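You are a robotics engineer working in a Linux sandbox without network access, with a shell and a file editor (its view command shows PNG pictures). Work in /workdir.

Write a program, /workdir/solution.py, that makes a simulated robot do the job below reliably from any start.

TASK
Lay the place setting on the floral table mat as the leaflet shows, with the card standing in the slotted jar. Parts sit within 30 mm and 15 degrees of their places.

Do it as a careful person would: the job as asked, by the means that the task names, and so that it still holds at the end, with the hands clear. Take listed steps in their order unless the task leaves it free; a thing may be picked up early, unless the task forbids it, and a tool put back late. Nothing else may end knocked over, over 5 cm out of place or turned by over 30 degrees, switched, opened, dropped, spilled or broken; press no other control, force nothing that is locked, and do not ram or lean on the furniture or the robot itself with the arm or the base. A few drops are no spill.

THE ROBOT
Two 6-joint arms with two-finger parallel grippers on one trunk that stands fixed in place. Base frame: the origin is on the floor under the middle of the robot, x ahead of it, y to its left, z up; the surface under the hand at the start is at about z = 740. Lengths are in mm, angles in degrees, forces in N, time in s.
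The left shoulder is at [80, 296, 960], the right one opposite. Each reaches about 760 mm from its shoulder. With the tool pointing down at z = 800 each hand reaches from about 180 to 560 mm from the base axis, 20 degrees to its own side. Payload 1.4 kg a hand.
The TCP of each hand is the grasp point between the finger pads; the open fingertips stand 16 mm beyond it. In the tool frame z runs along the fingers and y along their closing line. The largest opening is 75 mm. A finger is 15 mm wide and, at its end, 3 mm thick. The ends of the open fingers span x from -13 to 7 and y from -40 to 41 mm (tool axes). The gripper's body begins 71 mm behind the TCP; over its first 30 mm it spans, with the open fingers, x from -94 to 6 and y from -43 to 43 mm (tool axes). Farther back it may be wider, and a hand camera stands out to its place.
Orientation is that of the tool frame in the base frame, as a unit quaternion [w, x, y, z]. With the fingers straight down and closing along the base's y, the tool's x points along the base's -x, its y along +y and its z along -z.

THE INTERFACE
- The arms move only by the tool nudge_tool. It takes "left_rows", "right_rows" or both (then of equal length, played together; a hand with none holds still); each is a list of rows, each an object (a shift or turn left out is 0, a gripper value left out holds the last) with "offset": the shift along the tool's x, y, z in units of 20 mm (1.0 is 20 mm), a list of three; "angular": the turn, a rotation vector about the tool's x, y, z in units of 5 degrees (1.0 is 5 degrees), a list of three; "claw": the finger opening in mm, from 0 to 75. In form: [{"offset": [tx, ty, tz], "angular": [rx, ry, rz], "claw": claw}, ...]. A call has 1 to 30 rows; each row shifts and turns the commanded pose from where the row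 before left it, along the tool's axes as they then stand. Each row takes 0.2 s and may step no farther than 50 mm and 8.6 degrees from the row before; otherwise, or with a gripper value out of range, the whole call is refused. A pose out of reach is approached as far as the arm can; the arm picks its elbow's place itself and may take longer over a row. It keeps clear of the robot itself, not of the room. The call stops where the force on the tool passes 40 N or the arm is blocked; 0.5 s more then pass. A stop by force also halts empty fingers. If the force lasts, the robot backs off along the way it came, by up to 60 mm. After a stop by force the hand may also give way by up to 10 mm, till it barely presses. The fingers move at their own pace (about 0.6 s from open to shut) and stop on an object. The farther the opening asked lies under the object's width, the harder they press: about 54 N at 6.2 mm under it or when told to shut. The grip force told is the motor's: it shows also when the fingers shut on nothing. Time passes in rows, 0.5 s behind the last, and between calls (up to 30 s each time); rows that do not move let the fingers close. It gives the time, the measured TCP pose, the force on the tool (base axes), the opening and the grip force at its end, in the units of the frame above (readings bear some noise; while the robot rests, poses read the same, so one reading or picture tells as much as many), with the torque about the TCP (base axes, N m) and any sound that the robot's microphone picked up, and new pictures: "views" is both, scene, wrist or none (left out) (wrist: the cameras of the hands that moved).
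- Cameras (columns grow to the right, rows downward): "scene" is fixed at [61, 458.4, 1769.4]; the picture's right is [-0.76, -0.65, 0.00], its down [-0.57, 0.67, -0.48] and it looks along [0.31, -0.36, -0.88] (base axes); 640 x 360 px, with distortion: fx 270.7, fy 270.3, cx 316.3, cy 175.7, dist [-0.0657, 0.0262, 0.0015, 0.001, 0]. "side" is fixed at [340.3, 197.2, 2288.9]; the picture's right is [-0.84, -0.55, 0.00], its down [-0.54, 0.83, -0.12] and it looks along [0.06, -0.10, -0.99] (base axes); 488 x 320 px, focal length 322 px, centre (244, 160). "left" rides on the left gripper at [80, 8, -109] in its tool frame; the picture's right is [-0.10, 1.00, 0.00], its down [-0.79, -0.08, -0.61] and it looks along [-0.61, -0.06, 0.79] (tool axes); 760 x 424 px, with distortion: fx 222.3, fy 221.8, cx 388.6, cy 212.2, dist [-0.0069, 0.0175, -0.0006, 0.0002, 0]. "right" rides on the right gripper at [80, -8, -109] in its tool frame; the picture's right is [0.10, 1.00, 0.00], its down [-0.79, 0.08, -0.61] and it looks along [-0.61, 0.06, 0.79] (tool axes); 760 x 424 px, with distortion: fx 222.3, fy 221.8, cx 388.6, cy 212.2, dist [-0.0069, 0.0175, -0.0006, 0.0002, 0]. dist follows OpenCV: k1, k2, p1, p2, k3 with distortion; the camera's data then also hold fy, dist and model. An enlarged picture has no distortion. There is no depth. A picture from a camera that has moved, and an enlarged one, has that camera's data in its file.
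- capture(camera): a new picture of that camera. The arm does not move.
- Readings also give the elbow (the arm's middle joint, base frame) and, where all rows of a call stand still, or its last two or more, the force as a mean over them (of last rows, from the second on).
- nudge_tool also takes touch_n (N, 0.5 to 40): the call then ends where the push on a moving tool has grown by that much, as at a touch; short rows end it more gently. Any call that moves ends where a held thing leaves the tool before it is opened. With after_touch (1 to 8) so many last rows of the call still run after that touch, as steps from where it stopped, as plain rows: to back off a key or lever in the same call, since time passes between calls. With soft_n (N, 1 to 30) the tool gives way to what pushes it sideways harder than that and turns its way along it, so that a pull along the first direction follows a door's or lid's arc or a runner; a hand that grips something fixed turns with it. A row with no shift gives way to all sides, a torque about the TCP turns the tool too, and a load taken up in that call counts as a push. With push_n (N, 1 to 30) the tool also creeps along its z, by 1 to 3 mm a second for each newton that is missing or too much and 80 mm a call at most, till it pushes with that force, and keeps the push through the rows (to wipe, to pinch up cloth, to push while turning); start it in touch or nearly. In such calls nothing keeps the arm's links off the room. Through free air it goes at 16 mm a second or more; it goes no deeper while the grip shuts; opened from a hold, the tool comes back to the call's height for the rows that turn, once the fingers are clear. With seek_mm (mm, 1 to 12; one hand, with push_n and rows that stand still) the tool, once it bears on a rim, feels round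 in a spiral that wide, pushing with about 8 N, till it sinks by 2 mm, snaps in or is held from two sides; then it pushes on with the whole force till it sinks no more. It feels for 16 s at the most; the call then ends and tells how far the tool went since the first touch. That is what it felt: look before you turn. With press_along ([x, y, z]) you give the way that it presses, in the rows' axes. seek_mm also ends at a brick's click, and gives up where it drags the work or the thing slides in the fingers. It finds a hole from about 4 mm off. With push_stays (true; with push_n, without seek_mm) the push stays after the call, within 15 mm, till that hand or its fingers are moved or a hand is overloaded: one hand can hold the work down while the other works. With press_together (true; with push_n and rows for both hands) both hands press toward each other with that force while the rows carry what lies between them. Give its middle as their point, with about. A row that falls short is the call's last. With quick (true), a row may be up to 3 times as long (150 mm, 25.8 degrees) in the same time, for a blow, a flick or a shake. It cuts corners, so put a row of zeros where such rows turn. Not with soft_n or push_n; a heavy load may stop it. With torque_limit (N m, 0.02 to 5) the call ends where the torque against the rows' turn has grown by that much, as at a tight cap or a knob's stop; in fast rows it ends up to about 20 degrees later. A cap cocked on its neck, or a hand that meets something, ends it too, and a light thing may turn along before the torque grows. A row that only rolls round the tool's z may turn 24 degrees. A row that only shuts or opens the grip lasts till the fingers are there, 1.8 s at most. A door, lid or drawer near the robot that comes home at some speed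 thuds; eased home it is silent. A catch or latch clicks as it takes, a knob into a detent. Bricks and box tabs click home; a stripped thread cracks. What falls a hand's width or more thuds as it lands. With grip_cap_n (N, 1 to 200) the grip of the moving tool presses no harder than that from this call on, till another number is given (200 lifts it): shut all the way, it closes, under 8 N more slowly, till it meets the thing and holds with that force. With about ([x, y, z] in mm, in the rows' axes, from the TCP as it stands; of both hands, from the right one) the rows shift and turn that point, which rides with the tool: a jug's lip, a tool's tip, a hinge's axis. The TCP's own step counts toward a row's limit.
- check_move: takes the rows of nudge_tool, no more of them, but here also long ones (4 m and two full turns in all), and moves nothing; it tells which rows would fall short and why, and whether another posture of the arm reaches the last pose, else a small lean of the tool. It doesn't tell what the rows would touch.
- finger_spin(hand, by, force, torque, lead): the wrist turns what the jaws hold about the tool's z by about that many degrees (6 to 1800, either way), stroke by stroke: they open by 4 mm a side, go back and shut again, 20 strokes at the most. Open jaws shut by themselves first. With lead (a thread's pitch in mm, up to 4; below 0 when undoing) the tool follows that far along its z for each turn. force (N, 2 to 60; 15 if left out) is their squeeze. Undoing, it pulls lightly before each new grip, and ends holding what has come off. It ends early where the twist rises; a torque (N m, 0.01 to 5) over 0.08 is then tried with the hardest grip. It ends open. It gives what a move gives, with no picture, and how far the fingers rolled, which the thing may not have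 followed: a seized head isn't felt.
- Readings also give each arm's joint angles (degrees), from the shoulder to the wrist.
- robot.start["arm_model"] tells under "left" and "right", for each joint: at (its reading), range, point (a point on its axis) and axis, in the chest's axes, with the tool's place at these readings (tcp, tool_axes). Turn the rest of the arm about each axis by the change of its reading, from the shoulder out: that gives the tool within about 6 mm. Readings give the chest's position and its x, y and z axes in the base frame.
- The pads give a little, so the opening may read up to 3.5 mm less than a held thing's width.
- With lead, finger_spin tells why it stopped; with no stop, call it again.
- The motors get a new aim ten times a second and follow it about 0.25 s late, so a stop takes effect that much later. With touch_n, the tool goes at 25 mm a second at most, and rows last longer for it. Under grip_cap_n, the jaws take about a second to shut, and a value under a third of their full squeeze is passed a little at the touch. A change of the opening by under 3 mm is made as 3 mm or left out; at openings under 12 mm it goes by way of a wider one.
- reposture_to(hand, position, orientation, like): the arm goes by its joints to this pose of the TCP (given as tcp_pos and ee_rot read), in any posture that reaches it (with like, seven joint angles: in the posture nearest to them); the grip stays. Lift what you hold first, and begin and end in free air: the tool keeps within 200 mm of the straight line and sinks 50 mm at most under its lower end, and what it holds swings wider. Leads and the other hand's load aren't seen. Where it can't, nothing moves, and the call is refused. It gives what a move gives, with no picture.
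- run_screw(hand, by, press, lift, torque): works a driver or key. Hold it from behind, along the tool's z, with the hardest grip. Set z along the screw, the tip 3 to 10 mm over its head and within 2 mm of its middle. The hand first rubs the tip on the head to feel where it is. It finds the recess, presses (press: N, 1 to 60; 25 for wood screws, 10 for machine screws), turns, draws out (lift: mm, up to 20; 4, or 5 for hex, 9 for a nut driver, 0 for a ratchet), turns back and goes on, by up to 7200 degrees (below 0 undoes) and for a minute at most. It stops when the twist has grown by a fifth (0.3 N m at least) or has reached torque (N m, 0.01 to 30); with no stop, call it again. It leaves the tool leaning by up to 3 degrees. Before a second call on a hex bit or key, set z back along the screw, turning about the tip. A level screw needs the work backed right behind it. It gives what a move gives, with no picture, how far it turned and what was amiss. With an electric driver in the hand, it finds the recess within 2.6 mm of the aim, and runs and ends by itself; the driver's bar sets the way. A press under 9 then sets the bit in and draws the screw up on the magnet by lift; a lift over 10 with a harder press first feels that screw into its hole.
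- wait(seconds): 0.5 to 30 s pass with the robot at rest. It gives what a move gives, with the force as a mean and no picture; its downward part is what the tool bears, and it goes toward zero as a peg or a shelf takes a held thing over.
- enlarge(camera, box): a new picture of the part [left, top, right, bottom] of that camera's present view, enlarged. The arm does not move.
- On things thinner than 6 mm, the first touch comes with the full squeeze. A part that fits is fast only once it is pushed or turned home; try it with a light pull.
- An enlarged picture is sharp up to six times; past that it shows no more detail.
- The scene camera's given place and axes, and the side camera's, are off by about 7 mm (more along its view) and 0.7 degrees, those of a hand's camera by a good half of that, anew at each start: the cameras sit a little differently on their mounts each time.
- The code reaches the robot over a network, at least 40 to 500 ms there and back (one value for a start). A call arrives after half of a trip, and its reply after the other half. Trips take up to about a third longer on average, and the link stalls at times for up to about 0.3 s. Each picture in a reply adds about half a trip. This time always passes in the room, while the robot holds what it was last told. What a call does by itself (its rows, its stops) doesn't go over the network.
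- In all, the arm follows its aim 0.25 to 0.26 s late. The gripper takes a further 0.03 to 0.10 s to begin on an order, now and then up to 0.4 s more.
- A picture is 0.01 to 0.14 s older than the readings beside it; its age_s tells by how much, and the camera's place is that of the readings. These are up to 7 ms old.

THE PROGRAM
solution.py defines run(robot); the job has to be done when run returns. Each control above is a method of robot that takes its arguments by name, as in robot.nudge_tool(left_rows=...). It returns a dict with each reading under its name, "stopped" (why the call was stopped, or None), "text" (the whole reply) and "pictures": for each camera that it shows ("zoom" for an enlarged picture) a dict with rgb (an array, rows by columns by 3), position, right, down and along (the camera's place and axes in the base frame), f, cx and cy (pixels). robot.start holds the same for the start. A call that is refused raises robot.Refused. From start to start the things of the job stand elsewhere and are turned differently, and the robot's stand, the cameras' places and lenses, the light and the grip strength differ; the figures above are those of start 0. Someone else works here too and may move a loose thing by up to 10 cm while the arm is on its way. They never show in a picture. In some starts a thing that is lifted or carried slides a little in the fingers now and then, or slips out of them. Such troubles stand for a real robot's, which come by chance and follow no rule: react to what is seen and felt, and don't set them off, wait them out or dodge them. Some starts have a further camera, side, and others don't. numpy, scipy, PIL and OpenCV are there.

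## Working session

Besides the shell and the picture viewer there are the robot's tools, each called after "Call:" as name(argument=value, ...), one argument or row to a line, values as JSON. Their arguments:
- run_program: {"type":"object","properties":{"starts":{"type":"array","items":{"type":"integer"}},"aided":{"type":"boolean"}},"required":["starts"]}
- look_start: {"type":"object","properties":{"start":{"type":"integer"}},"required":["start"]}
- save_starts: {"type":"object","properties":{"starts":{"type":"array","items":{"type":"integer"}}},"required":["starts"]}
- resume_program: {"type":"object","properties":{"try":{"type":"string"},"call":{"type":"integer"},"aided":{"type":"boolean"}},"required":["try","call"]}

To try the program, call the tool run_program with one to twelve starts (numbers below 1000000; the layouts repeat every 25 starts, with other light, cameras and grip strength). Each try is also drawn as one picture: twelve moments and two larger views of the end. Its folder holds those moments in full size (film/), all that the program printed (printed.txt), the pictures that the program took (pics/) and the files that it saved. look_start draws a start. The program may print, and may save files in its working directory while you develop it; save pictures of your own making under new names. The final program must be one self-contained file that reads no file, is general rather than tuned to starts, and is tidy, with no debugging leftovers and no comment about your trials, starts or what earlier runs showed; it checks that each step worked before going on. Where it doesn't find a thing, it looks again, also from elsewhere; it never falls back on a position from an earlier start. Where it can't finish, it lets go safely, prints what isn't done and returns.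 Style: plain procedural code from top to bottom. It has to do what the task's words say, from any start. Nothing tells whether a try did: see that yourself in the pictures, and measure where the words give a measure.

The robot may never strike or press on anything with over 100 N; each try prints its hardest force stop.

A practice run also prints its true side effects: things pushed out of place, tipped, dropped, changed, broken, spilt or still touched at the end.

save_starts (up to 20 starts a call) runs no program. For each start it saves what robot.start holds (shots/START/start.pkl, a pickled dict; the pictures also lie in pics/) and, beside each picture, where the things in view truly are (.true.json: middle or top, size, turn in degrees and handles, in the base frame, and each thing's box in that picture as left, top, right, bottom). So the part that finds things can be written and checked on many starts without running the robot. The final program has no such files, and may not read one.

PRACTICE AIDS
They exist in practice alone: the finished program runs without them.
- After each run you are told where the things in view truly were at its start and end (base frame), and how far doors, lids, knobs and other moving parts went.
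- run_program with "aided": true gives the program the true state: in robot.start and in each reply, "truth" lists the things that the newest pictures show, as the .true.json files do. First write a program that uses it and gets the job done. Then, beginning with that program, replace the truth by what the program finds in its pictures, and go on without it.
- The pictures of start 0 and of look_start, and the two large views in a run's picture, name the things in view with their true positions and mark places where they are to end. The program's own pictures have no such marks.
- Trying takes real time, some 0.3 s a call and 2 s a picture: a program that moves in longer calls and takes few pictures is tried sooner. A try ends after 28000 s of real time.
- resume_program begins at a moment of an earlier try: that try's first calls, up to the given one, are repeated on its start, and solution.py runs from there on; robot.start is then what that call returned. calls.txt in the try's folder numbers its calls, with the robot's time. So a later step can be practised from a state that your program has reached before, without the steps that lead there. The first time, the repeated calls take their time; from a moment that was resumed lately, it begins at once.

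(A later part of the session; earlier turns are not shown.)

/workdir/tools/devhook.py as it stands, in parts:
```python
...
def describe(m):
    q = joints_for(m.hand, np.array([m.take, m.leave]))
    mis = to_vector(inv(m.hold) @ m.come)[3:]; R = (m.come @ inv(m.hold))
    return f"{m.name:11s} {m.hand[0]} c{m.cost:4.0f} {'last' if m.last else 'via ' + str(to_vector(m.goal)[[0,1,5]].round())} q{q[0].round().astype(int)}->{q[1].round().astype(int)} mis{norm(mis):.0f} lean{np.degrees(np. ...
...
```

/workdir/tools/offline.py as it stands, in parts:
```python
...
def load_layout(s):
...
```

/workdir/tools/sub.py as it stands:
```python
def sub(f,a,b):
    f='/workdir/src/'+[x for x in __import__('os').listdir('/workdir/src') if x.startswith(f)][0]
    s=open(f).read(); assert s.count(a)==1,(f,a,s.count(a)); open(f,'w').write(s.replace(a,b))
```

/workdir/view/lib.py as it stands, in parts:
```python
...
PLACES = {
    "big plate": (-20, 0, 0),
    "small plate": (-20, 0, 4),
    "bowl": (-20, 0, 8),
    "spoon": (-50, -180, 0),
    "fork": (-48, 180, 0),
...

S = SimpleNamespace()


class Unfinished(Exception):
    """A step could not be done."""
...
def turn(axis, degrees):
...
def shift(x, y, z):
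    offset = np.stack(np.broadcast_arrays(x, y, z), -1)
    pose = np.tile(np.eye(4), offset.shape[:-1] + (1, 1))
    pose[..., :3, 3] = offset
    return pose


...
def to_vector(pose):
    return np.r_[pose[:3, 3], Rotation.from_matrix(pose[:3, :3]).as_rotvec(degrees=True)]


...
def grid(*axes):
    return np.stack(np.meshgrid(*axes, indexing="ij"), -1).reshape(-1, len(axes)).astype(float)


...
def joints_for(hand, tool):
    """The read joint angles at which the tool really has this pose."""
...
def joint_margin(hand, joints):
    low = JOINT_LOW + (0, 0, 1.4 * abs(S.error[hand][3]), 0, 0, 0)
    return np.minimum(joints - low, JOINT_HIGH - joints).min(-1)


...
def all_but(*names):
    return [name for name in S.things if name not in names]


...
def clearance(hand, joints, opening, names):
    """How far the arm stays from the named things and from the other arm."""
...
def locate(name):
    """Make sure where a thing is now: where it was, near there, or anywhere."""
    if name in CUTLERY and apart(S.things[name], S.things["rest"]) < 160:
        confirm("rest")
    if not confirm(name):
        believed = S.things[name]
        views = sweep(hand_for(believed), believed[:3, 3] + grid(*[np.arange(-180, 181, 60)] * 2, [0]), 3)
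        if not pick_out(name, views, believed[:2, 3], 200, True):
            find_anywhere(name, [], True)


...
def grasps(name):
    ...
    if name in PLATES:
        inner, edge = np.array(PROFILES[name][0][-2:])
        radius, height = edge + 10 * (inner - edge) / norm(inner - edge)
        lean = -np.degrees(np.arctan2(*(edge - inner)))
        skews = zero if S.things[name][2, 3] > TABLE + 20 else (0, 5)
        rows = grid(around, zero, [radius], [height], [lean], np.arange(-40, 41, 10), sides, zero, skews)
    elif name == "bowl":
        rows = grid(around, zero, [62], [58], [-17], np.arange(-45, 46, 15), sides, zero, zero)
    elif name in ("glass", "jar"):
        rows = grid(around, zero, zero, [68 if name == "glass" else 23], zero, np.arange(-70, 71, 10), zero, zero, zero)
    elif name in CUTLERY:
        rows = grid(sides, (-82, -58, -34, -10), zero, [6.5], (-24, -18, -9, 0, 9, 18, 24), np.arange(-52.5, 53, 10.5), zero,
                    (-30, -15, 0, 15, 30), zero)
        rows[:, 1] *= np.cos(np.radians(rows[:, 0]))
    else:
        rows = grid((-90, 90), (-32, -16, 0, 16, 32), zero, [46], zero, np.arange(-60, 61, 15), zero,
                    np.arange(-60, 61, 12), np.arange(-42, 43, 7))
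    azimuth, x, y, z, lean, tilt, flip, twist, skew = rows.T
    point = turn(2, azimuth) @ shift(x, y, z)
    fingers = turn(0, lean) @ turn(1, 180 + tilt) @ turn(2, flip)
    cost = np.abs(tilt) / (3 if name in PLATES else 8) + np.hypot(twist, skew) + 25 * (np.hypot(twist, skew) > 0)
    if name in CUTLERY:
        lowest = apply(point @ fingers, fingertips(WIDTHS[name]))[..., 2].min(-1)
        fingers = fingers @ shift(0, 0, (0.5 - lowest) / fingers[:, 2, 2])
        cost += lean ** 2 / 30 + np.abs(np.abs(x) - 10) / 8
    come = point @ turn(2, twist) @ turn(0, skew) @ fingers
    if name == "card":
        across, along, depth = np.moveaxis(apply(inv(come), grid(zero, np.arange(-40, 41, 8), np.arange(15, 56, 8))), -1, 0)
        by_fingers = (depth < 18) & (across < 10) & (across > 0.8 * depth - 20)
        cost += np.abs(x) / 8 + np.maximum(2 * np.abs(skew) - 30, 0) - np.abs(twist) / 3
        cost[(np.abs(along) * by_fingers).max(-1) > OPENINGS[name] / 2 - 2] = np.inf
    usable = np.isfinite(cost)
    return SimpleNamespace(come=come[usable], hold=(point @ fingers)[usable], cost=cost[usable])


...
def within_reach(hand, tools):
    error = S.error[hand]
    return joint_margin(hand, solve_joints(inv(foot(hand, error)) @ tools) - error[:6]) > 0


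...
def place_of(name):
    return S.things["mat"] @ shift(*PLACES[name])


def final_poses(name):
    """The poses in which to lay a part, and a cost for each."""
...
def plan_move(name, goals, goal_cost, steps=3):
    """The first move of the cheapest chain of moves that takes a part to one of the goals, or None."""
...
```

```bash
cd /workdir; cat src/70_handle.py src/80_clear.py src/85_start.py src/90_task.py; cat /tmp/d7.py; cat /tmp/j2.py
```

```text
# ---------------------------------------------------------------- taking and setting down

def holding(move):
    low, high = HELD_WIDTHS[move.name]
    return low < opening_now(move.hand) < high


def opening_to_take(move):
    """The opening with which to come to the part; for cutlery as wide as there is room for."""
    joints = joints_for(move.hand, np.array([move.take, backed(move.name, move.take)]))
    for opening in (48, 39) if move.name in CUTLERY else ():
        if (clearance(move.hand, joints, opening, all_but(move.name, *SUPPORTS)).min() > 7
                and clearance(move.hand, joints, opening, SUPPORTS).min() > -4):
            return opening
    return opening_for(move.name, S.things[move.name])


def come_to(move):
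    """Bring the open hand to just before the part and correct its aim. False if the part is not where it was."""
    hand, name = move.hand, move.name
    before, opening = joints_for(hand, backed(name, move.take)), opening_to_take(move)
    if not travel(hand, before, opening):
        park(hand)
        if not travel(hand, before, opening):
            return False
    settle(hand)
    found = glance(name, S.things[name], 4) if name != "block" else None
    if found is None:
        return True
    # One camera tells only how far the part lies off its line of sight.
    offset, ray = (found.pose @ move.come - move.take)[:3, 3], (move.take - true_camera(hand, read_joints(hand)))[:3, 3]
    offset -= ray * (ray @ offset) / (ray @ ray)
    if found.score < LIKELY or norm(offset) > 15:
        first_doubt = name not in S.doubted or apart(S.doubted[name], S.things[name]) > 10
        S.doubted[name] = S.things[name]
        return not first_doubt
    corrected = shift(*offset * (1, 1, 0)) @ move.take
    if name not in PLATES and joint_margin(hand, joints_for(hand, corrected)) > -2:
        move.take = corrected
        glide(hand, backed(name, move.take), trim=S.trim[hand])
    return True


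def allow_for_depth(move):
    """Tell from the hand's height how deep the card sits in the fingers, and shift the rest of the move to suit."""
    lean = np.arccos(min((move.come @ inv(move.hold))[2, 2], 1))
    height, seat = (tool_now(move.hand) - S.things["card"])[2, 3], STANDS["card"]["block"]
    depth = (height + seat - 20 * np.sin(lean)) / np.cos(lean) - seat
    change = inv(move.hold) @ shift(0, 0, np.clip(depth - move.hold[2, 3], -10, 20)) @ move.hold
    move.hold, move.lift, move.leave = move.hold @ change, move.lift @ change, move.leave @ change
    move.way = joints_for(move.hand, true_tool(move.hand, move.way) @ change)


def take(move):
    """Close the fingers on the part. False, with the hand open and drawn back, if they do not hold it."""
    hand, name = move.hand, move.name
    reached = glide(hand, move.take, 4, trim=S.trim[hand]) and (name not in ("jar", "card") or settle(hand, 3, 2))
    reached = reached and norm(aim_miss(hand)[:3]) < 12
    if reached and name in CUTLERY:
        beneath = apply(S.things[name], [move.hold[:3, 3] * (1, 0, 0)])[0]
        press = np.clip(PRESS - (beneath[2] - ground(beneath)), 3, PRESS)
        glide(hand, shift(0, 0, -press) @ move.take, 2, trim=S.trim[hand], opening=20)
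    if reached and name == "card":
        set_fingers(hand, 0, grip_cap_n=5)
    if reached:
        set_fingers(hand, 0, grip_cap_n=200)
    if not (reached and holding(move)):
        S.missed.append(move.take)
        draw_back(hand, name, move.take)
        return False
    if name == "card":
        allow_for_depth(move)
    del S.things[name]
    S.load = SimpleNamespace(hand=hand, name=name, pose=inv(move.hold))
    return True


def draw_back(hand, name, tool):
    set_fingers(hand, opening_for(name, S.things[name]))
    glide(hand, backed(name, tool), 7, trim=S.trim[hand])


def let_go(hand):
    """Open the hand where it is and draw it back; the part is believed to be on what lies below."""
    name = S.load.name
    S.things[name] = put_on_support(name, tool_now(hand) @ S.load.pose)
    S.load = None
    if MASS[name] > 0.1:
        stay(hand, 3, S.trim[hand])
    draw_back(hand, name, true_tool(hand, S.aim[hand]))


def carry(move):
    """Take up the held part's weight, lift it and bring it over its goal. False if that does not work."""
    hand = move.hand
    corners = [true_tool(hand, S.aim[hand]), *move.lift]
    if hasattr(move, "block"):
        S.block_home, S.things["block"] = block_home(), move.block
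    lift = np.concatenate([corners[:1]] * 3 + [between(a, b, 7) for a, b in zip(corners, corners[1:])])
    if follow(hand, np.vstack([joints_for(hand, lift), move.way])) and norm(aim_miss(hand)[:3]) < 20:
        return holding(move)
    for _ in range(3):
        if not holding(move):
            return False
        if travel(hand, move.way[-1]):
            return holding(move)
        follow(hand, paced(joint_line(S.aim[hand], raised(hand, S.aim[hand], 15))))
    return False


def set_down(move):
    """Lower the held part to its goal. False if it stops higher than a slide in the fingers would explain."""
    settle(move.hand, 3)
    glide(move.hand, move.leave, 4, trim=S.trim[move.hand])
    return (tool_now(move.hand) - move.leave)[2, 3] < (35 if move.name in ("glass", "jar") else 18)


def lower_card(move, sideways):
    """Lower the card over the slot, so far to one side. Returns how high it stays above its seat."""
    hand = move.hand
    seated = move.leave @ inv(move.hold) @ shift(sideways, 0, 0) @ move.hold
    glide(hand, shift(0, 0, 22) @ seated, 6, trim=S.trim[hand])
    for _ in range(5):
        if abs(aim_miss(hand)[1]) < 0.8 and norm(aim_miss(hand)[:3]) < 3:
            break
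        settle(hand, 0, 1)
    glide(hand, shift(0, 0, -3) @ seated, 2, trim=S.trim[hand])
    return (tool_now(hand) - seated)[2, 3]


def slot_card(move):
    """Find the jar's slot from beside it and lower the card in, trying to either side until it sinks."""
    hand, heights = move.hand, {}
    glide(hand, over(move) @ shift(0, -25 * SIDE[hand], 0))
    found = glance("jar", S.things["jar"], 3, [hand])
    if found and found.score > LIKELY:
        S.things["jar"] = found.pose
    else:
        locate("jar")
    move.leave = final_poses("card")[0][0] @ move.hold
    if not travel(hand, joints_for(hand, over(move))):
        return False
    for sideways in (0, 2, -2, 4, -4, 1, -1, 3, -3, 6, -6, 8, -8):
        heights[sideways] = lower_card(move, sideways)
        if heights[sideways] < max(6, np.median(list(heights.values())) - 7):
            return True
        glide(hand, shift(0, 0, 25) @ true_tool(hand, S.aim[hand]), 6, trim=S.trim[hand])
        lowest = min(heights, key=heights.get)
        if heights[lowest] < np.median(list(heights.values())) - 7:
            if lower_card(move, lowest) < heights[lowest] + 3:
                return True
            glide(hand, shift(0, 0, 25) @ true_tool(hand, S.aim[hand]), 6, trim=S.trim[hand])
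    return False


def put_back(move):
    """Return the held part to where it was taken."""
    if travel(move.hand, joints_for(move.hand, move.lift[-1])):
        for tool in (*move.lift[-2::-1], move.take):
            glide(move.hand, tool, 4)


def carry_out(move):
    """Make one move. The hand ends empty, and the part is believed to be where the hand left or lost it."""
    if not come_to(move) or not take(move):
        return
    arrived = False
    try:
        arrived = carry(move) and (slot_card if move.name == "card" else set_down)(move)
    finally:
        if not arrived and holding(move):
            put_back(move)
        let_go(move.hand)


# ---------------------------------------------------------------- making room

AWKWARD = 80.0


def set_aside(name, poses):
    """Move a part that is in the way to one of these poses. False if there is no such move."""
    move = plan_move(name, poses, apart(poses, S.things[name]) / 30, 1) if len(poses) else None
    if move:
        carry_out(move)
        locate(name)
    return move is not None


def push_block(move):
    hand, name = move.hand, move.name
    S.block_home = block_home()
    if come_to(move):
        if glide(hand, move.take, 8, trim=S.trim[hand], opening=PUSH_OPENINGS[name]):
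            corners = [move.take, *move.stroke]
            stroke = np.concatenate([between(a, b, 4) for a, b in zip(corners, corners[1:])])
            follow(hand, joints_for(hand, stroke), trim=S.trim[hand])
        believe(name, move.goal @ inv(S.things["block"]) @ S.things[name])
        glide(hand, backed(name, move.clear), 7, trim=S.trim[hand])
    if name == "card":
        locate(name)


def push_block_aside(name):
    """Push the block along a free way, and one by which it can go back, if that makes a part much easier to take."""
    present, block = dict(S.things), S.things["block"]
    best, least = None, take_costs(name, grasps(name)).min() - 25
    for along in np.outer((35, 45, 60, 75, 90, 110), (1, -1)).ravel():
        goal = block @ shift(0, along, 0)
        if block_slides(goal) and plan_push("card", [goal, block]) and (move := plan_push("card", [block, goal])):
            believe("card", goal @ inv(block) @ S.things["card"])
            cost = take_costs(name, grasps(name)).min() + abs(along) / 5
            S.things = dict(present)
            if cost < least:
                best, least = move, cost
    if best:
        push_block(best)
    return best is not None


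def return_block():
    """Push the block back to where it stood, with its card or without."""
    for _ in range(3 * (S.block_home is not None)):
        if S.things["card"][2, 3] > TABLE + 20:
            name = "block"
            confirm(name)
            ways = ways_home(S.things["block"])
        else:
            name, along = "card", (inv(S.things["block"]) @ block_home())[1, 3]
            ways = S.things["block"] @ shift(0, along * np.array([(0, 1), (0, 0.8), (0, 0.6)]), 0)
        miss, misses = block_miss(S.things["block"]), block_miss(ways[:, -1])
        moves = (plan_push(name, ways[i]) for i in np.argsort(misses) if miss > max(NEAR_HOME, misses[i] + 8))
        move = next(filter(None, moves), None)
        if move is None:
            break
        push_block(move)


def make_room(name, waiting, cost):
    """Shift a waiting thing that keeps the hand from a much better move of a part. False if there is none."""
    if "card" in waiting and apart(S.things["card"], S.things[name]) < 300 and S.shifted.count((name, "card")) < 2:
        locate("card")
        if push_block_aside(name):
            S.shifted.append((name, "card"))
            return True
    present, loose = S.things, [other for other in waiting if other != "card" and (name, other) not in S.shifted]
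    S.things = {other: pose for other, pose in present.items() if other not in loose}
    move = plan_move(name, *final_poses(name)) if loose else None
    S.things = present
    if move is None or move.cost > cost - 30:
        return False
    tools = np.array([move.take, move.leave])
    joints = joints_for(move.hand, np.concatenate([tools, backed(name, tools), shift(0, 0, LIFT) @ tools]))
    centres, radii = arm_balls(move.hand, joints, OPENINGS[name])
    centres, radii = centres.reshape(-1, 3), np.tile(radii, len(joints))
    other = min(loose, key=lambda other: room_distance(centres, [other], radii).min())
    S.shifted.append((name, other))
    locate(other)
    poses = spare_poses(other)
    return set_aside(other, poses[(distance_to(other, apply(inv(poses), centres)) - radii).min(-1) > 15])


def wake(robot):
    S.robot, S.reading, S.working, S.load, S.block_home = robot, robot.start, None, None, None
    S.random, S.wood, S.doubted, S.shifted, S.missed = np.random.default_rng(0), {}, {}, [], []
    S.error = {hand: ERROR_MEAN.copy() for hand in HANDS}
    S.aim = {hand: read_joints(hand) for hand in HANDS}
    S.command, S.trim, S.slack = dict(S.aim), dict.fromkeys(HANDS, 0.0), dict.fromkeys(HANDS, np.zeros(6))
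    S.lens = {hand: robot.start["pictures"][hand] for hand in HANDS}
    S.mount = {hand: inv(foot(hand) @ chain(S.aim[hand])[-1]) @ given_pose(S.lens[hand]) for hand in HANDS}
    S.library = {hand: posture_library(hand) for hand in HANDS}
    S.things = {"trunk": np.eye(4), "mat": shift(390, 0, MAT_TOP), "unseen": shift(350, 0, TABLE),
                "walls": shift(350, -115, TABLE)}
    for hand in HANDS:
        park(hand)


def calibrate_arms():
    views = [view for hand in HANDS for view in calibrate(hand)]
    for softness in (30, 6, 2):
        fit_arms(views, softness)
    S.things["table"] = S.things["walls"] = S.things["unseen"] = shift(0, 0, TABLE - MAT_TOP) @ S.things["mat"]
    return views


# ---------------------------------------------------------------- the job

def is_laid(name):
    pose, place = S.things[name], place_of(name)
    turned = wrap(yaw_of(pose) - yaw_of(place), 360 if name in CUTLERY else 180) if name in TURNS else 0
    distance, angle, height = (25, 12, 18) if name == "card" else (21, 9, 8)
    return apart(pose, place) < distance and abs(turned) < angle and abs((pose - place)[2, 3]) < height


def lay(name):
    """Bring a part to its place, in as many moves as it takes."""
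    steps = 3
    for _ in range(10):
        locate(name)
        if name == "card":
            return_block()
        if apart(S.things[name], place_of(name)) < 120:
            check_mat()
        if is_laid(name):
            return
        waiting = [other for other in PLACES if other != name and not is_laid(other)]
        blocking = in_the_way(name, place_of(name), waiting, 8) if name != "card" else []
        if blocking:
            locate(blocking[0])
            if not set_aside(blocking[0], spare_poses(blocking[0])):
                raise Unfinished(f"the {blocking[0]} is in the way of the {name} and cannot be moved")
            continue
        move = plan_move(name, *final_poses(name), steps)
        if (move is None or move.cost > AWKWARD) and make_room(name, waiting, move.cost if move else np.inf):
            continue
        if move is None:
            raise Unfinished(f"the arms find no way to move the {name}")
        carry_out(move)
        steps = 3 if move.last else max(steps - 1, 2)
    raise Unfinished(f"the {name} does not come to lie in its place")


def out_of_place():
    """The parts that a new look does not show in their places. A card that stands in its place vouches for the jar."""
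    views, missing = mat_views(), []
    for name in list(PLACES)[::-1]:
        if name == "jar" and "card" not in missing:
            continue
        found = fit(name, S.things[name], views, 4)
        plain = name != "card" and found.score > SURE and apart(found.pose, S.things[name]) < 8
        if not (is_laid(name) and (plain or confirm(name) and is_laid(name))):
            missing.insert(0, name)
    return missing


def run(robot):
    missing = list(PLACES)
    wake(robot)
    try:
        calibrate_arms()
        survey()
        for _ in range(3):
            try:
                for name in missing:
                    lay(name)
            except Unfinished as reason:
                print(reason)
            missing = out_of_place()
            if not missing:
                break
    except (Unfinished, robot.Refused) as reason:
        print(reason)
    for hand in HANDS:
        park(hand)
    print("Not done: " + ", ".join(missing) if missing else "The place setting is laid.")
exec(open('/workdir/tools/offline.py').read())
for s in map(int,sys.argv[1:]):
  for e3 in (3,-5):
    load_layout(s); S.error['left'][3]=e3
    for n in list(PLACES)[:6]: S.things[n]=place_of(n)
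    t=time.time(); m=plan_move('jar',*final_poses('jar'))
    print(s,e3,S.things['jar'][:2,3],describe(m)[12:] if m else None,round(time.time()-t),flush=True)
exec(open('/workdir/tools/offline.py').read())
cases=pickle.load(open('/tmp/jarcases.pkl','rb'))
base=[("pale", 1, rings((8, 43), (14, 43), (19, 33))), ("pale", -0.6, rings((28, 28), (33, 28))),
      ("edge", 1, rings((15.3, 43), (18, 38), (21, 31))), ("edge", -0.7, rings((31, 28), (35, 28))),
      ("edge", -0.7, grid((-10, -8, -6, 6, 8, 10), (-6, -3, 0, 3, 6), [43])),
      ("dark", 1, grid((-0.6, 0, 0.6), np.arange(-14, 15, 2), [41]))]
beyond=grid((-1.5,0,1.5),np.outer((-1,1),np.arange(30,44,3)).ravel(),[41])
body=rings((19, 36),(21,31),(22.5,25))
variants={'base':base,'beyond':base+[("dark",-1,beyond)],'body':base+[("dark",-1,beyond),("dark",0.5,body)],
 'nopale':[base[0],*base[2:],("dark",-1,beyond),("dark",0.5,body)],
 'edge2':[("pale",0.5,base[0][2]),("edge",2,np.vstack([base[2][2],rings((22.5,25))])),("edge",-1.2,rings((31, 28), (35, 28))),("edge",-1,base[4][2]),base[5],("dark",-1,beyond)]}
res={k:([],[],[]) for k in variants}
S.load=None
for n,c in enumerate(cases):
    S.things=dict(c['things']); S.wood=c['wood']; S.gauge=c['gauge']; TRUTH.clear(); TRUTH.update(c['truth'])
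    T=truth_here('jar'); bel=S.things['jar']
    if TRUTH['jar']['tilt']>20 and apart(T,bel)<70: continue
    true=apart(T,bel)<30
    if not true and n%2: continue
    vs=[]
    for v in c['views']:
        v=SimpleNamespace(**v); v.lens=dict(v.lens); v.lens['rgb']=cv2.imread(v.file)[...,::-1]; v.rgb=v.lens['rgb'].astype(np.float32)
        v.free=np.unpackbits(v.free)[:v.shape[0]*v.shape[1]].reshape(v.shape); vs.append(v)
    for k,z in variants.items():
        PATTERNS['jar']=pattern(*z); f=search('jar',vs,bel[:2,3],50)
        s=f[0].score if f else 0
        if true: res[k][0].append(s if f and apart(f[0].pose,T)<8 else -s); res[k][2].append(abs(wrap(yaw_of(f[0].pose)-yaw_of(T),180)) if f else 99)
        else: res[k][1].append(s)
for k,(t,f,y) in res.items(): print(k,len(t),np.sort(t)[:6].round(2).tolist(),np.median(t).round(2),'false',len(f),np.sort(f)[-6:].round(2).tolist(),'yaw',np.sort(y)[-3:])
```

```bash
cd /workdir; ls runs | tail -30; for d in runs/032*/ runs/033*/ runs/031*/; do echo $d $(tail -1 $d/calls.txt | cut -c1-100); done; ps aux | grep j2.py | head -3; cat tools/offline.py | head -70
```

```text
030_start51
030_start6
030_start67
030_start70
030_start72
030_start73
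031_start25
031_start30
031_start32
031_start33
031_start34
031_start35
031_start36
031_start37
032_start26
032_start31
032_start38
032_start45
032_start47
032_start49
032_start59
032_start92
033_start102
033_start103
033_start104
033_start114
033_start115
033_start116
033_start118
033_start121
runs/032_start26/ 344 1121.7 s nudge_tool
runs/032_start31/ 324 1054.6 s nudge_tool
runs/032_start38/ 298 991.2 s nudge_tool
runs/032_start45/ 370 1317.6 s nudge_tool
runs/032_start47/ 375 1290.7 s nudge_tool
runs/032_start49/ 308 1066.9 s nudge_tool
runs/032_start59/ 323 1218.6 s nudge_tool
runs/032_start92/ 317 1040.0 s nudge_tool
runs/033_start102/ 326 1019.4 s capture
runs/033_start103/ 312 1075.3 s capture
runs/033_start104/ 310 975.8 s capture
runs/033_start114/ 353 1223.0 s capture
runs/033_start115/ 295 1107.8 s capture
runs/033_start116/ 337 1281.8 s capture
runs/033_start118/ 1744 5876.6 s nudge_tool
runs/033_start121/ 307 1078.0 s capture
runs/031_start25/ 296 937.5 s capture
runs/031_start30/ 304 995.4 s capture
runs/031_start32/ 309 969.0 s capture
runs/031_start33/ 360 1142.0 s capture
runs/031_start34/ 96 259.3 s nudge_tool
runs/031_start35/ 330 1223.2 s capture
runs/031_start36/ 310 1024.6 s capture
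runs/031_start37/ 301 1083.5 s capture
agent    11644  0.0  0.0   4320  2604 ?        S    02:50   0:00 grep j2.py
"""Offline: load the sources and a layout's truth."""
import glob, json, pickle, sys, time, os
os.chdir('/workdir')
src = "".join(open(f).read() for f in sorted(glob.glob('src/*.py')))
open('view/lib.py','w').write(src)
exec(compile(src, 'view/lib.py', 'exec'))
hook = open('tools/devhook.py').read().replace('open("log.txt", "w")', 'sys.stdout')
exec(hook)
def layout_truth(s):
    TRUTH.clear()
    for f in glob.glob(f'shots/{s}/pics/*.true.json'):
        note_truth({"truth": json.load(open(f))['things']})
    for f in glob.glob(f'runs/*_start{s}/views.pkl'):
        for n, t in pickle.load(open(f, 'rb'))['truth'].items(): TRUTH.setdefault(n, t) if n in ('leaflet', 'rest') else None
    return dict(TRUTH)
def load_layout(s):
    layout_truth(s)
    S.error = {h: ERROR_MEAN.copy() for h in HANDS}
    S.aim = {h: parked(h) for h in HANDS}; S.load = None; S.library = {h: posture_library(h) for h in HANDS}; S.shifted = []; S.missed = []; S.block_home = None
    S.things = {n: truth_pose(n) for n in TRUTH}
    m = S.things["mat"]
    S.things["trunk"] = np.eye(4); S.things["table"] = S.things["walls"] = shift(0, 0, -5) @ m
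    if "leaflet" not in S.things: S.things["leaflet"] = m @ shift(230, 0, -5)
    for p, r in (("big plate", "big riser"), ("small plate", "small riser")): S.things[r] = shift(0, 0, -30) @ S.things[p]
    if "block" not in S.things: S.things["block"] = shift(0, 0, -7) @ S.things["card"]
def last_run():
    return sorted(glob.glob('runs/*'), key=os.path.getmtime)[-1]
def load_views(d):
    """Views of a try, with their pictures."""
    D = pickle.load(open(d + '/views.pkl', 'rb')); out = []
    files = {}
    for f in sorted(glob.glob(d + '/pics/*.json')):
        if 'true' in f: continue
        j = json.load(open(f)); files.setdefault((tuple(np.round(j['position'], 1)), round(j['f'], 1), round(j['cx'], 1), round(j['cy'], 1)), []).append(f[:-5] + '.png')
    for e in D['views']:
        v = SimpleNamespace(**e['view']); l = v.lens
        fs = files[(tuple(np.round(l['position'], 1)), round(l['f'], 1), round(l['cx'], 1), round(l['cy'], 1))]
        v.file = fs.pop(0) if len(fs) > 1 else fs[0]
        l['rgb'] = cv2.imread(v.file)[..., ::-1]; v.rgb = l['rgb'].astype(np.float32)
        v.free = np.unpackbits(v.free)[:v.shape[0] * v.shape[1]].reshape(v.shape); v.truth = e['truth']; v.things = e['things']; v.tag = e['tag']; v.call = e['call']
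        out.append(v)
    S.error, S.mount, S.things, S.load = D['error'], D['mount'], D['things'], None
    return out, D
def draw(im, v, p, c=(0, 255, 0), closed=True):
    p = np.array(p, float); q = np.roll(p, -1, 0)
    pts = np.vstack([np.linspace(a, b, 12) for a, b in list(zip(p, q))[:None if closed else -1]])
    cv2.polylines(im, [(project(v, pts) * 16).astype(np.int32)], False, c, 1, cv2.LINE_AA, 4)
def montage(ims, cols, size=None, out='view/a.png'):
    ims = [cv2.resize(i, size or ims[0].shape[1::-1], interpolation=cv2.INTER_AREA) for i in ims]
    while len(ims) % cols: ims.append(np.zeros_like(ims[0]))
    cv2.imwrite(out, np.vstack([np.hstack(ims[i:i + cols]) for i in range(0, len(ims), cols)]))
def bgr(v): return np.ascontiguousarray(v.lens['rgb'][..., ::-1])
def top_map(x0=380, x1=920, y0=0, y1=560, k=1.1, extra=()):
    im = np.full((int((x1 - x0) * k), int((y1 - y0) * k), 3), 255, np.uint8)
    px = lambda p: np.c_[(y1 - p[:, 1]) * k, (x1 - p[:, 0]) * k].astype(np.int32)
    for i, n in enumerate(S.things):
        if n in ('trunk', 'walls', 'unseen'): continue
        h = cv2.convexHull(px(apply(S.things[n], surface_points(n))))
        c = [int(v) for v in np.random.default_rng(i).integers(0, 200, 3)]
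        cv2.polylines(im, [h], True, c, 1, cv2.LINE_AA); cv2.putText(im, n, tuple(int(v) for v in h[:, 0].mean(0)), 0, 0.4, c)
    for pts in extra:
        for p in px(pts): cv2.circle(im, tuple(int(v) for v in p), 1, (0, 0, 255), -1)
    return im
def load_state(d, call):
    """The beliefs of a try at the first view from this call on."""
    vs, D = load_views(d); v = next(v for v in vs if v.call >= call)
    S.things = dict(v.things); S.aim = {h: parked(h) for h in HANDS}; S.library = {h: posture_library(h) for h in HANDS}
    S.shifted = []; S.missed = []; S.block_home = None; S.wood = D['wood']; S.gauge = D['gauge']; TRUTH.clear(); TRUTH.update(v.truth)
    return vs
```

```bash
cat /tmp/bash_jobs.1000/23a7718b0d9a/stdout; cat /tmp/bash_jobs.1000/23a7718b0d9a/stderr | tail
```

```text
89
base 34 [0.5, 0.53, 0.55, 0.57, 0.58, 0.6] 0.75 false 24 [0.45, 0.45, 0.46, 0.49, 0.51, 0.53] yaw [1.9 2.  3. ]
beyond 34 [0.48, 0.5, 0.53, 0.54, 0.55, 0.57] 0.73 false 24 [0.4, 0.41, 0.42, 0.42, 0.43, 0.5] yaw [2.8 3.  3. ]
body 34 [0.43, 0.44, 0.48, 0.49, 0.5, 0.51] 0.64 false 24 [0.34, 0.39, 0.39, 0.44, 0.45, 0.46] yaw [2.3 2.5 3.1]
nopale 34 [0.6, 0.61, 0.61, 0.64, 0.65, 0.66] 0.71 false 24 [0.48, 0.48, 0.48, 0.49, 0.53, 0.57] yaw [2.4 2.4 2.4]
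edge2 34 [0.57, 0.58, 0.61, 0.63, 0.63, 0.65] 0.71 false 24 [0.35, 0.36, 0.39, 0.4, 0.41, 0.46] yaw [2.3 2.4 3.2]

real	10m6.740s
user	9m59.148s
sys	0m3.281s
```

```bash
cd /workdir; cat tools/devhook.py; cat tools/main_full.py; cat /tmp/j1.py; cat tools/sub.py
```

```text
# ================================================================ development harness
import pickle, time, traceback
np.set_printoptions(suppress=True, linewidth=200, precision=1)
_LOG = open("log.txt", "w")
def log(*a): print(*a, file=_LOG, flush=True)
TRUE_NAMES = {"blue-rimmed plate": "big plate", "small lattice plate": "small plate", "blue floral bowl": "bowl", "bamboo fork": "fork",
    "bamboo spoon": "spoon", "green glass": "glass", "slotted jar": "jar", "green-edged card": "card", "floral table mat": "mat",
    "card block": "block", "cutlery rest": "rest", "place setting leaflet": "leaflet"}
TRUTH = {}
VIEWS = []
def note_truth(r):
    for t in r.get("truth", []) or []:
        n = TRUE_NAMES.get(t["name"]) or (("big riser" if t["size"][0] > 120 else "small riser") if t["name"] == "plate riser" else t["name"])
        TRUTH[n] = t
def truth_pose(n, t=None):
    t = t or TRUTH[n]; c = t["centre"]
    if n == "mat": return standing(c[0], c[1], MAT_TOP, t["yaw"] + 90)
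    P = standing(c[0], c[1], c[2] - t["size"][2] / 2, t["yaw"] + 90)
    if n == "leaflet": P = P @ shift(-96.5, 0, 0)
    if n in ("fork", "spoon") and t["tilt"]:
        P = standing(c[0], c[1], c[2], t["yaw"] + 90) @ turn(1, -t["tilt"]) @ shift(0, 0, -6.5)
    return P
def gauge(): return S.things["mat"] @ inv(truth_pose("mat"))
def truth_here(n): return gauge() @ truth_pose(n)
class Spy:
    def __init__(s, robot): s.r = robot; s.start = robot.start; s.Refused = robot.Refused; s.n = 0; note_truth(robot.start)
    def __getattr__(s, name):
        def call(**k):
            r = getattr(s.r, name)(**k); s.n += 1; note_truth(r)
            if name == "nudge_tool":
                h = "left" if "left_rows" in k else "right"
                extra = [l for l in r["text"].split("\n") if not l.startswith(("clock", "left_", "right_", "chest", "left joints", "right joints", "stops so far", "hardest press", "stopped in"))]
                old = S.reading; S.reading = r; q = read_joints(h); S.reading = old
                T = true_tool(h, q); miss = T[:3, 3] - true_tool(h, S.aim[h])[:3, 3]
                log(f"#{s.n} t{r['clock']:.0f} {h[0]} n{len(k[h + '_rows'])}", T[:3, 3], "miss", miss, "q", q.round(0), "F", r[h + "_force"], "op", r[h + "_opening"], r[h + "_grip_force"],
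                    {a: b for a, b in k.items() if "rows" not in a} or "", r["stopped"] or "", extra or "")
            elif name != "check_move": log(f"#{s.n} {name}", k)
            return r
        return call
_take_view = take_view
def take_view(*a, **k):
    v = _take_view(*a, **k); v.call = S.robot.n
    light = SimpleNamespace(hand=v.hand, lens={k: x for k, x in v.lens.items() if k not in ("rgb", "truth")}, joints=v.joints, shape=v.free.shape, free=np.packbits(v.free))
    VIEWS.append(dict(view=light, truth=dict(TRUTH), things=dict(S.things), call=S.robot.n, tag=getattr(S, "tag", None)))
    return v
def dump():
    out = []
    for d in VIEWS:
        v = d["view"]
        out.append(dict(d, view=dict(vars(v), pose=true_camera(v.hand, v.joints))))
    pickle.dump(dict(views=out, error=S.error, mount=S.mount, things=S.things, truth=TRUTH, wood=S.wood, gauge=getattr(S, 'gauge', None)), open("views.pkl", "wb"))

def start_key(robot):
    p = robot.start["pictures"]["left"]
    return f"{p['f']:.1f}_{p['cx']:.1f}_{p['cy']:.1f}_{robot.start['left_tcp_pos'][0]:.0f}_{robot.start['right_tcp_pos'][1]:.0f}"
def dev_start(robot, cached=True):
    spy = Spy(robot); wake(spy); key = start_key(robot)
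    if cached and key in CACHE:
        c = CACHE[key]; S.error = {h: np.array(c[h]) for h in HANDS}; S.things["mat"] = np.array(c["mat"])
        S.things["table"] = S.things["walls"] = S.things["unseen"] = shift(0, 0, TABLE - MAT_TOP) @ S.things["mat"]
    else:
        t = time.process_time(); views = calibrate_arms()
        log("calibration", time.process_time() - t, [np.median(np.abs(line_misses(v.pose, S.things["mat"], *v.line))).round(2).item() for v in views])
        for h in HANDS: log(h, S.error[h].round(2))
        import json; json.dump({key: dict(left=S.error["left"].tolist(), right=S.error["right"].tolist(), mat=S.things["mat"].tolist())}, open("calib.json", "w"))
    S.gauge = S.things["mat"] @ inv(truth_pose("mat")); log("gauge", to_vector(S.gauge))
    VIEWS.clear()
def gauge(): return S.gauge
def things_from_truth():
    S.things.pop("unseen", None)
    for n in TRUTH:
        if n != "mat": S.things[n] = truth_here(n)
    m = S.things["mat"]
    if "leaflet" not in S.things: S.things["leaflet"] = m @ shift(230, 0, -5)
    for p, r in (("big plate", "big riser"), ("small plate", "small riser")): S.things.setdefault(r, shift(0, 0, -30) @ S.things[p])
    S.things.setdefault("block", shift(0, 0, -7) @ S.things["card"])
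def peek(name, cam="side", note=""):
    TRUTH.pop(name, None) if name != "mat" else None
    for c in (cam, "scene", S.working):
        try: S.robot.capture(camera=c)
        except Exception as e: continue
        if name in TRUTH: break
    t = TRUTH.get(name)
    log("   PEEK", note, name, t and (t["centre"], "yaw", t["yaw"], "tilt", t["tilt"], t["foot_top_z"]))
def describe(m):
    q = joints_for(m.hand, np.array([m.take, m.leave]))
    mis = to_vector(inv(m.hold) @ m.come)[3:]; R = (m.come @ inv(m.hold))
    return f"{m.name:11s} {m.hand[0]} c{m.cost:4.0f} {'last' if m.last else 'via ' + str(to_vector(m.goal)[[0,1,5]].round())} q{q[0].round().astype(int)}->{q[1].round().astype(int)} mis{norm(mis):.0f} lean{np.degrees(np.arccos(min(R[2,2],1))):.0f} at{m.hold[:3,3].round()}"
def guarded(main):
    def run(robot):
        try: main(robot)
        except Exception: log(traceback.format_exc()); print(traceback.format_exc()[-600:])
        dump()
    return run

def versus(name, pose):
    if name not in TRUTH or not hasattr(S, "gauge"): return to_vector(pose)[[0, 1, 2, 5]]
    T = truth_here(name); d = (pose - T)[:3, 3]
    return f"{to_vector(pose)[[0, 1, 2, 5]].round().astype(int)} err{d.round().astype(int)}" + (f" yaw{wrap(yaw_of(pose) - yaw_of(T), 360 if name in CUTLERY else 180):.0f}" if name in TURNS else "") + (f" tilt{TRUTH[name]['tilt']}" if TRUTH[name]["tilt"] else "")
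def watch():
    g = globals()
    def wrap_(fname, after, tag=None):
        f = g[fname]
        def w(*a, **k):
            old = getattr(S, "tag", None)
            if tag: S.tag = tag(*a)
            t = time.process_time()
            try: r = f(*a, **k)
            finally: S.tag = old
            text = after(r, *a)
            if text is not None: log(f"{fname} @{S.robot.n}", text, f"({time.process_time() - t:.0f}s)")
            return r
        g[fname] = w
    wrap_("sweep", lambda r, *a: None, lambda *a: "sweep")
    wrap_("look_at", lambda r, *a: None if r else "NO VIEW", lambda h, n, e: n)
    wrap_("search", lambda r, n, v, *a: f"{n} v{len(v)} " + (f"{r[0].score:.2f} seen{r[0].seen:.1f} {versus(n, r[0].pose)} next{[round(float(f.score), 2) for f in r[1:]]}" if r else "NONE"))
    wrap_("glance", lambda r, n, p, *a: f"{n} " + (f"{r.score:.2f} seen{r.seen:.1f} moved{(r.pose - p)[:2, 3].round()} {versus(n, r.pose)}" if r else "none"), lambda n, *a: "glance " + n)
    wrap_("plan_move", lambda r, n, *a: describe(r) + f" out{r.draw_out:.0f}" if r else n + " NONE")
    for f in ("come_to", "carry", "set_down"): wrap_(f, lambda r, *a: None if r else "FAILED")
    wrap_("take", lambda r, m: f"{m.name} {r} width {opening_now(m.hand)}")
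    wrap_("slot_card", lambda r, m: r, lambda m: "slot")
    wrap_("push_block", lambda r, m: f"{m.hand} goal {to_vector(m.goal)[[0, 1, 5]].round()} dir {m.come[:3, 2].round(1)}")
    wrap_("make_room", lambda r, n, *a: f"{n} {r}")
    wrap_("set_aside", lambda r, n, *a: f"{n} {r}")
    wrap_("out_of_place", lambda r: r)
    wrap_("lay", lambda r, n: f"{n} DONE off {to_vector(inv(place_of(n)) @ S.things[n])[[0, 1, 2, 5]].round()}")
_run, _wake, _calibrate_arms = run, wake, calibrate_arms
@guarded
def run(robot):
    global wake, calibrate_arms
    dev_start(robot, False); watch()
    wake = calibrate_arms = lambda *a: None
    _run(robot)
    log("cpu", time.process_time())
    log("block believed", to_vector(inv(S.gauge) @ S.things["block"]), "home", to_vector(inv(S.gauge) @ block_home()))
    if S.block_home is not None: look_at("left", "block", []); peek("block", "left")
exec(open('/workdir/tools/offline.py').read())
import copy
cases=[]
for d in sorted(glob.glob('runs/03[13]_*')):
    if 'start34' in d: continue
    D=pickle.load(open(d+'/views.pkl','rb'))
    if '118' in d:
        D['views']=[e for e in D['views'] if e['call']<700]
    D['views']=[e for e in D['views'] if e['tag']=='jar']
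    pickle.dump(D,open('/tmp/vtmp.pkl','wb'))
    files={}
    for f in sorted(glob.glob(d + '/pics/*.json')):
        if 'true' in f: continue
        j = json.load(open(f)); files.setdefault((tuple(np.round(j['position'], 1)), round(j['f'], 1), round(j['cx'], 1), round(j['cy'], 1)), f[:-5] + '.png')
    es=D['views']; i=0
    while i+1<len(es):
        a,b=es[i],es[i+1]
        if b['call']-a['call']<=3 and np.allclose(a['things']['jar'],b['things']['jar']):
            vs=[]
            for e in (a,b):
                v=dict(e['view']); l=v['lens']; k=(tuple(np.round(l['position'], 1)), round(l['f'], 1), round(l['cx'], 1), round(l['cy'], 1))
                if k in files: v['file']=files[k]; vs.append(v)
            if len(vs)==2: cases.append(dict(d=d,call=b['call'],views=vs,things=a['things'],truth=b['truth'],wood=D['wood'],gauge=D['gauge']))
            i+=2
        else: i+=1
pickle.dump(cases,open('/tmp/jarcases.pkl','wb')); print(len(cases))
def sub(f,a,b):
    f='/workdir/src/'+[x for x in __import__('os').listdir('/workdir/src') if x.startswith(f)][0]
    s=open(f).read(); assert s.count(a)==1,(f,a,s.count(a)); open(f,'w').write(s.replace(a,b))
```

```bash
cd /workdir; python3 - <<'EOF'
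exec(open('tools/sub.py').read())
sub('60','''    elif name in ("glass", "jar"):
        rows = grid(around, zero, zero, [68 if name == "glass" else 23], zero, np.arange(-70, 71, 10), zero, zero, zero)
''','''    elif name == "glass":
        rows = grid(around, zero, zero, [68], zero, np.arange(-70, 71, 10), zero, zero, zero)
    elif name == "jar":
        rows = grid(around, zero, zero, (23, 28), (-14, 0, 14), np.arange(-56, 57, 8), zero, zero, zero)
        rows[:, 1] = (rows[:, 3] - 23) * np.tan(np.radians(rows[:, 5]))
''')
sub('60','''        cost += lean ** 2 / 30 + np.abs(np.abs(x) - 10) / 8
''','''        cost += lean ** 2 / 30 + np.abs(np.abs(x) - 10) / 8
    elif name == "jar":
        cost += np.abs(lean) + 3 * (z - 23)
''')
sub('55','''    """Make sure where a thing is now: where it was, near there, or anywhere."""
''','''    """Make sure where a thing is now: where it was, near there, or anywhere."""
    if S.reading["clock"] > TIME_LIMIT:
        raise Unfinished("the job takes too long")
''')
sub('10','''S = SimpleNamespace()
''','''TIME_LIMIT = 2700

S = SimpleNamespace()
''')
sub('90','''            if not missing:
                break
''','''            if not missing or S.reading["clock"] > TIME_LIMIT:
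                break
''')
EOF
cat > /tmp/d7.py <<'EOF'
exec(open('/workdir/tools/offline.py').read())
for s in map(int,sys.argv[1:]):
  for e3 in (3,-5,-7):
    load_layout(s); S.error['left'][3]=e3; S.error['right'][3]=e3
    for n in list(PLACES)[:6]: S.things[n]=place_of(n)
    t=time.time(); m=plan_move('jar',*final_poses('jar'))
    print(s,e3,S.things['jar'][:2,3],(describe(m)[12:], m.hold[:3,1].round(2), m.hold[:3,2].round(2)) if m else None,round(time.time()-t),flush=True)
EOF
python3 /tmp/d7.py 18 4 10 16
```

```text
18 3 [741. 327.] ('l c  33 last q[ 3 79 38 12  4  3]->[-29  38 121 -31   1   0] mis0 lean0 at[ 0.  0. 23.]', array([-0.5, -0.9,  0. ]), array([-0.6,  0.4, -0.7])) 1
18 -5 [741. 327.] None 0
18 -7 [741. 327.] None 0
4 3 [675. 191.] ('l c  22 last q[-10  70  51  23  -8 -38]->[-21  49  88  21  30  29] mis0 lean0 at[ 0.  0. 23.]', array([-0.8, -0.5, -0.2]), array([-0.1,  0.6, -0.8])) 1
4 -5 [675. 191.] ('l c  27 last q[-14  74  48  19 -22 -21]->[-19  47 100   3  36  39] mis0 lean0 at[ 0.  0. 23.]', array([-0.9, -0.3,  0. ]), array([-0.2,  0.7, -0.7])) 0
4 -7 [675. 191.] ('l c  29 last q[-15  72  57   6 -25 -19]->[-17  48 103  -6  42  37] mis0 lean0 at[ 0.  0. 23.]', array([-0.9, -0.3,  0. ]), array([-0.3,  0.8, -0.6])) 0
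10 3 [682. 323.] ('l c   9 last q[ 6 68 55 18 19 24]->[-23  35 120 -13 -20 -26] mis0 lean0 at[ 0.  0. 23.]', array([-0.2,  1. ,  0. ]), array([ 0.6,  0.1, -0.8])) 1
10 -5 [682. 323.] ('l c  31 last q[ 3 75 44 26 14 37]->[-24  41 109   1 -25 -11] mis0 lean0 at[ 0.  0. 23.]', array([0. , 1. , 0.2]), array([ 0.6,  0.2, -0.7])) 0
10 -7 [682. 323.] ('l c  44 via [446. 450.   0.] q[ -4  76  49  14 -33 -26]->[  7  42 117  -5 -48 -48] mis0 lean0 at[ 0.  0. 23.]', array([-0.9,  0.3,  0. ]), array([ 0.3,  0.8, -0.6])) 40
16 3 [619. 511.] ('l c  11 last q[ 15  71  48  33 -33 -48]->[-16  40 107   3  32  46] mis0 lean0 at[ 0.  0. 23.]', array([-0.9, -0.3,  0. ]), array([-0.2,  0.6, -0.8])) 3
16 -5 [619. 511.] ('l c  20 last q[ 15  67  62  14 -26 -26]->[-11  53  84  36  47  74] mis0 lean0 at[ 0.  0. 23.]', array([-1.,  0.,  0.]), array([ 0. ,  0.7, -0.7])) 2
16 -7 [619. 511.] ('l c  20 last q[ 15  70  56  19 -27 -26]->[-11  55  81  40  47  74] mis0 lean0 at[ 0.  0. 23.]', array([-1.,  0.,  0.]), array([ 0. ,  0.7, -0.7])) 1
```

```bash
cd /workdir; cat > /tmp/d8.py <<'EOF'
exec(open('/workdir/tools/offline.py').read())
load_layout(18); 
for n in list(PLACES)[:6]: S.things[n]=place_of(n)
for n in S.things: print(n, to_vector(S.things[n]).round())
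for e3 in (-3,-5,-7):
    S.error['left'][3]=e3
    rows=grid(np.arange(0,360,5),(21,23,26),(0,4,8,11),np.arange(-42,43,7),np.arange(-80,81,4))
    az,z,dep,lean,tilt=rows.T
    H=turn(2,az)@shift(0,0,z)@turn(0,lean)@turn(1,180+tilt)@shift(0,0,-dep)
    T=S.things['jar']@H
    ok=within_reach('left',T); rows=rows[ok]; T=T[ok]
    j=joints_for('left',T); m=joint_margin('left',j); ok=m>0; rows,T,j,m=rows[ok],T[ok],j[ok],m[ok]
    c=clearance('left',j,46,['table','mat']); ok=c>-2.5; rows,T,j,m,c=rows[ok],T[ok],j[ok],m[ok],c[ok]
    ml=joint_margin('left',joints_for('left',shift(0,0,25)@T))
    c2=clearance('left',j,70,all_but('jar','table','mat'))
    print(e3,len(rows))
    for z in (21,23,26):
      for d in (0,4,8,11):
        k=np.flatnonzero((rows[:,1]==z)&(rows[:,2]==d))
        if len(k):
            i=k[np.argmax(np.minimum(m,ml)[k]-abs(rows[k,3])/7)]
            print('  ',len(k),rows[i],j[i].round(),m[i].round(1),ml[i].round(1),c[i].round(1),c2[i].round(1))
EOF
python3 /tmp/d8.py; grep -h '^left\|^right' runs/03[013]_*/log.txt | awk '{print $5}' | sort -n | tr '\n' ' '
```

```text
big plate [ 346. -100.  745.    0.    0.    0.]
small plate [ 346. -100.  749.    0.    0.    0.]
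bowl [ 346. -100.  753.    0.    0.    0.]
fork [318.  80. 745.   0.   0.   0.]
spoon [ 316. -280.  745.    0.    0.    0.]
glass [ 486. -270.  745.    0.    0.    0.]
jar [ 741.  327.  740.   -0.   -0. -152.]
card [571. 217. 746.   0.   0.  -4.]
mat [ 366. -100.  745.    0.    0.    0.]
block [571. 217. 740.   0.   0.  -4.]
rest [561. 378. 740.   0.   0.  -3.]
leaflet [579. -98. 740.   0.   0.   4.]
trunk [0. 0. 0. 0. 0. 0.]
table [ 366. -100.  740.    0.    0.    0.]
walls [ 366. -100.  740.    0.    0.    0.]
big riser [325. 352. 740.   0.   0. -13.]
small riser [ 271. -479.  740.    0.    0.  -32.]
-3 4778
   7 [170.  21.   0. -14. -52.] [  3.  83.  34.  13.  -4. -20.] 2.9 3.6 -0.7 -8.4
   108 [175.  21.   4. -21. -56.] [  3.  76.  52.  -4.  -6. -28.] 20.8 21.7 -1.4 -6.4
   228 [180.  21.   8. -28. -56.] [  3.  74.  58. -10.  -7. -37.] 27.3 28.2 -0.8 -3.6
   533 [185.  21.  11. -35. -56.] [  3.  73.  64. -16.  -8. -44.] 32.8 34.0 -1.4 1.5
   84 [175.  23.   0. -21. -56.] [  3.  77.  50.  -2.  -6. -28.] 18.4 19.4 -1.5 -3.0
   180 [180.  23.   4. -28. -56.] [  3.  75.  56.  -9.  -7. -36.] 25.2 26.2 -0.7 -0.2
   491 [185.  23.   8. -35. -56.] [  3.  73.  63. -15.  -8. -44.] 31.4 32.6 -0.8 4.1
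   747 [190.  23.  11. -42. -56.] [  2.  72.  68. -22. -10. -52.] 36.5 37.9 -1.3 10.2
   215 [185.  26.   0. -35. -56.] [  3.  75.  59. -13.  -8. -44.] 27.5 28.8 -1.5 10.9
   605 [190.  26.   4. -42. -56.] [  3.  74.  65. -21. -10. -52.] 33.4 34.9 -1.2 16.2
   730 [120.  26.   8.  42. -60.] [  3.  73.  68. -26.  13.  51.] 37.3 38.9 -1.8 -8.4
   850 [185.  26.  11. -42. -60.] [  3.  72.  70. -27.  -8. -50.] 38.7 40.2 -0.7 6.2
-5 1833
   18 [175.  21.   4. -21. -56.] [  2.  80.  43.   3.  -6. -28.] 9.4 10.7 -1.4 -6.4
   64 [180.  21.   8. -28. -56.] [  3.  77.  52.  -4.  -7. -37.] 18.2 19.3 -0.7 -3.5
   190 [185.  21.  11. -35. -56.] [  3.  75.  59. -11.  -8. -44.] 24.7 26.0 -1.4 1.5
   9 [175.  23.   0. -21. -56.] [  3.  82.  39.   5.  -6. -28.] 5.3 7.0 -1.5 -3.0
   45 [180.  23.   4. -28. -56.] [  3.  78.  50.  -3.  -7. -37.] 15.5 16.8 -0.7 -0.2
   152 [185.  23.   8. -35. -56.] [  3.  76.  57. -10.  -8. -44.] 23.2 24.5 -0.8 4.1
   331 [190.  23.  11. -42. -56.] [  2.  75.  63. -18. -10. -52.] 29.0 30.5 -1.3 10.2
   77 [185.  26.   0. -35. -56.] [  3.  78.  52.  -8.  -8. -44.] 18.4 19.9 -1.5 10.9
   220 [190.  26.   4. -42. -56.] [  3.  76.  59. -16. -10. -52.] 25.5 27.1 -1.2 16.2
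   311 [120.  26.   8.  42. -60.] [  3.  75.  64. -22.  12.  51.] 29.8 31.6 -1.8 -8.4
   416 [185.  26.  11. -42. -60.] [  3.  74.  65. -23.  -8. -50.] 31.4 33.0 -0.6 6.2
-7 446
   4 [180.  21.   8. -28. -56.] [  3.  83.  39.   4.  -7. -37.] 2.2 5.3 -0.8 -3.7
   34 [185.  21.  11. -35. -56.] [  3.  79.  51.  -6.  -8. -44.] 14.6 16.3 -1.4 1.5
   23 [185.  23.   8. -35. -56.] [  3.  80.  49.  -4.  -8. -44.] 12.3 14.2 -0.8 4.1
   92 [190.  23.  11. -42. -56.] [  2.  77.  57. -12. -10. -52.] 20.1 21.9 -1.2 10.2
   5 [185.  26.   0. -35. -56.] [  3.  84.  40.   0.  -8. -44.] 3.3 6.7 -1.5 10.8
   48 [190.  26.   4. -42. -56.] [  3.  79.  52. -10. -10. -52.] 15.6 17.7 -1.2 16.2
   92 [120.  26.   8.  42. -60.] [  3.  78.  58. -17.  12.  51.] 21.2 23.2 -1.8 -8.4
   148 [185.  26.  11. -42. -60.] [  3.  77.  60. -18.  -9. -50.] 23.0 24.9 -0.6 6.2
-4.9 -3.6 -3.5 -3.1 -2.4 -2.1 -1.9 -0.6 -0.6 -0.5 -0.3 -0.1 -0.1 -0.1 0. 0.1 0.1 0.1 0.2 0.2 0.2 0.3 0.3 0.3 0.4 0.6 0.6 0.8 1.1 1.4 2.2 2.6 
```

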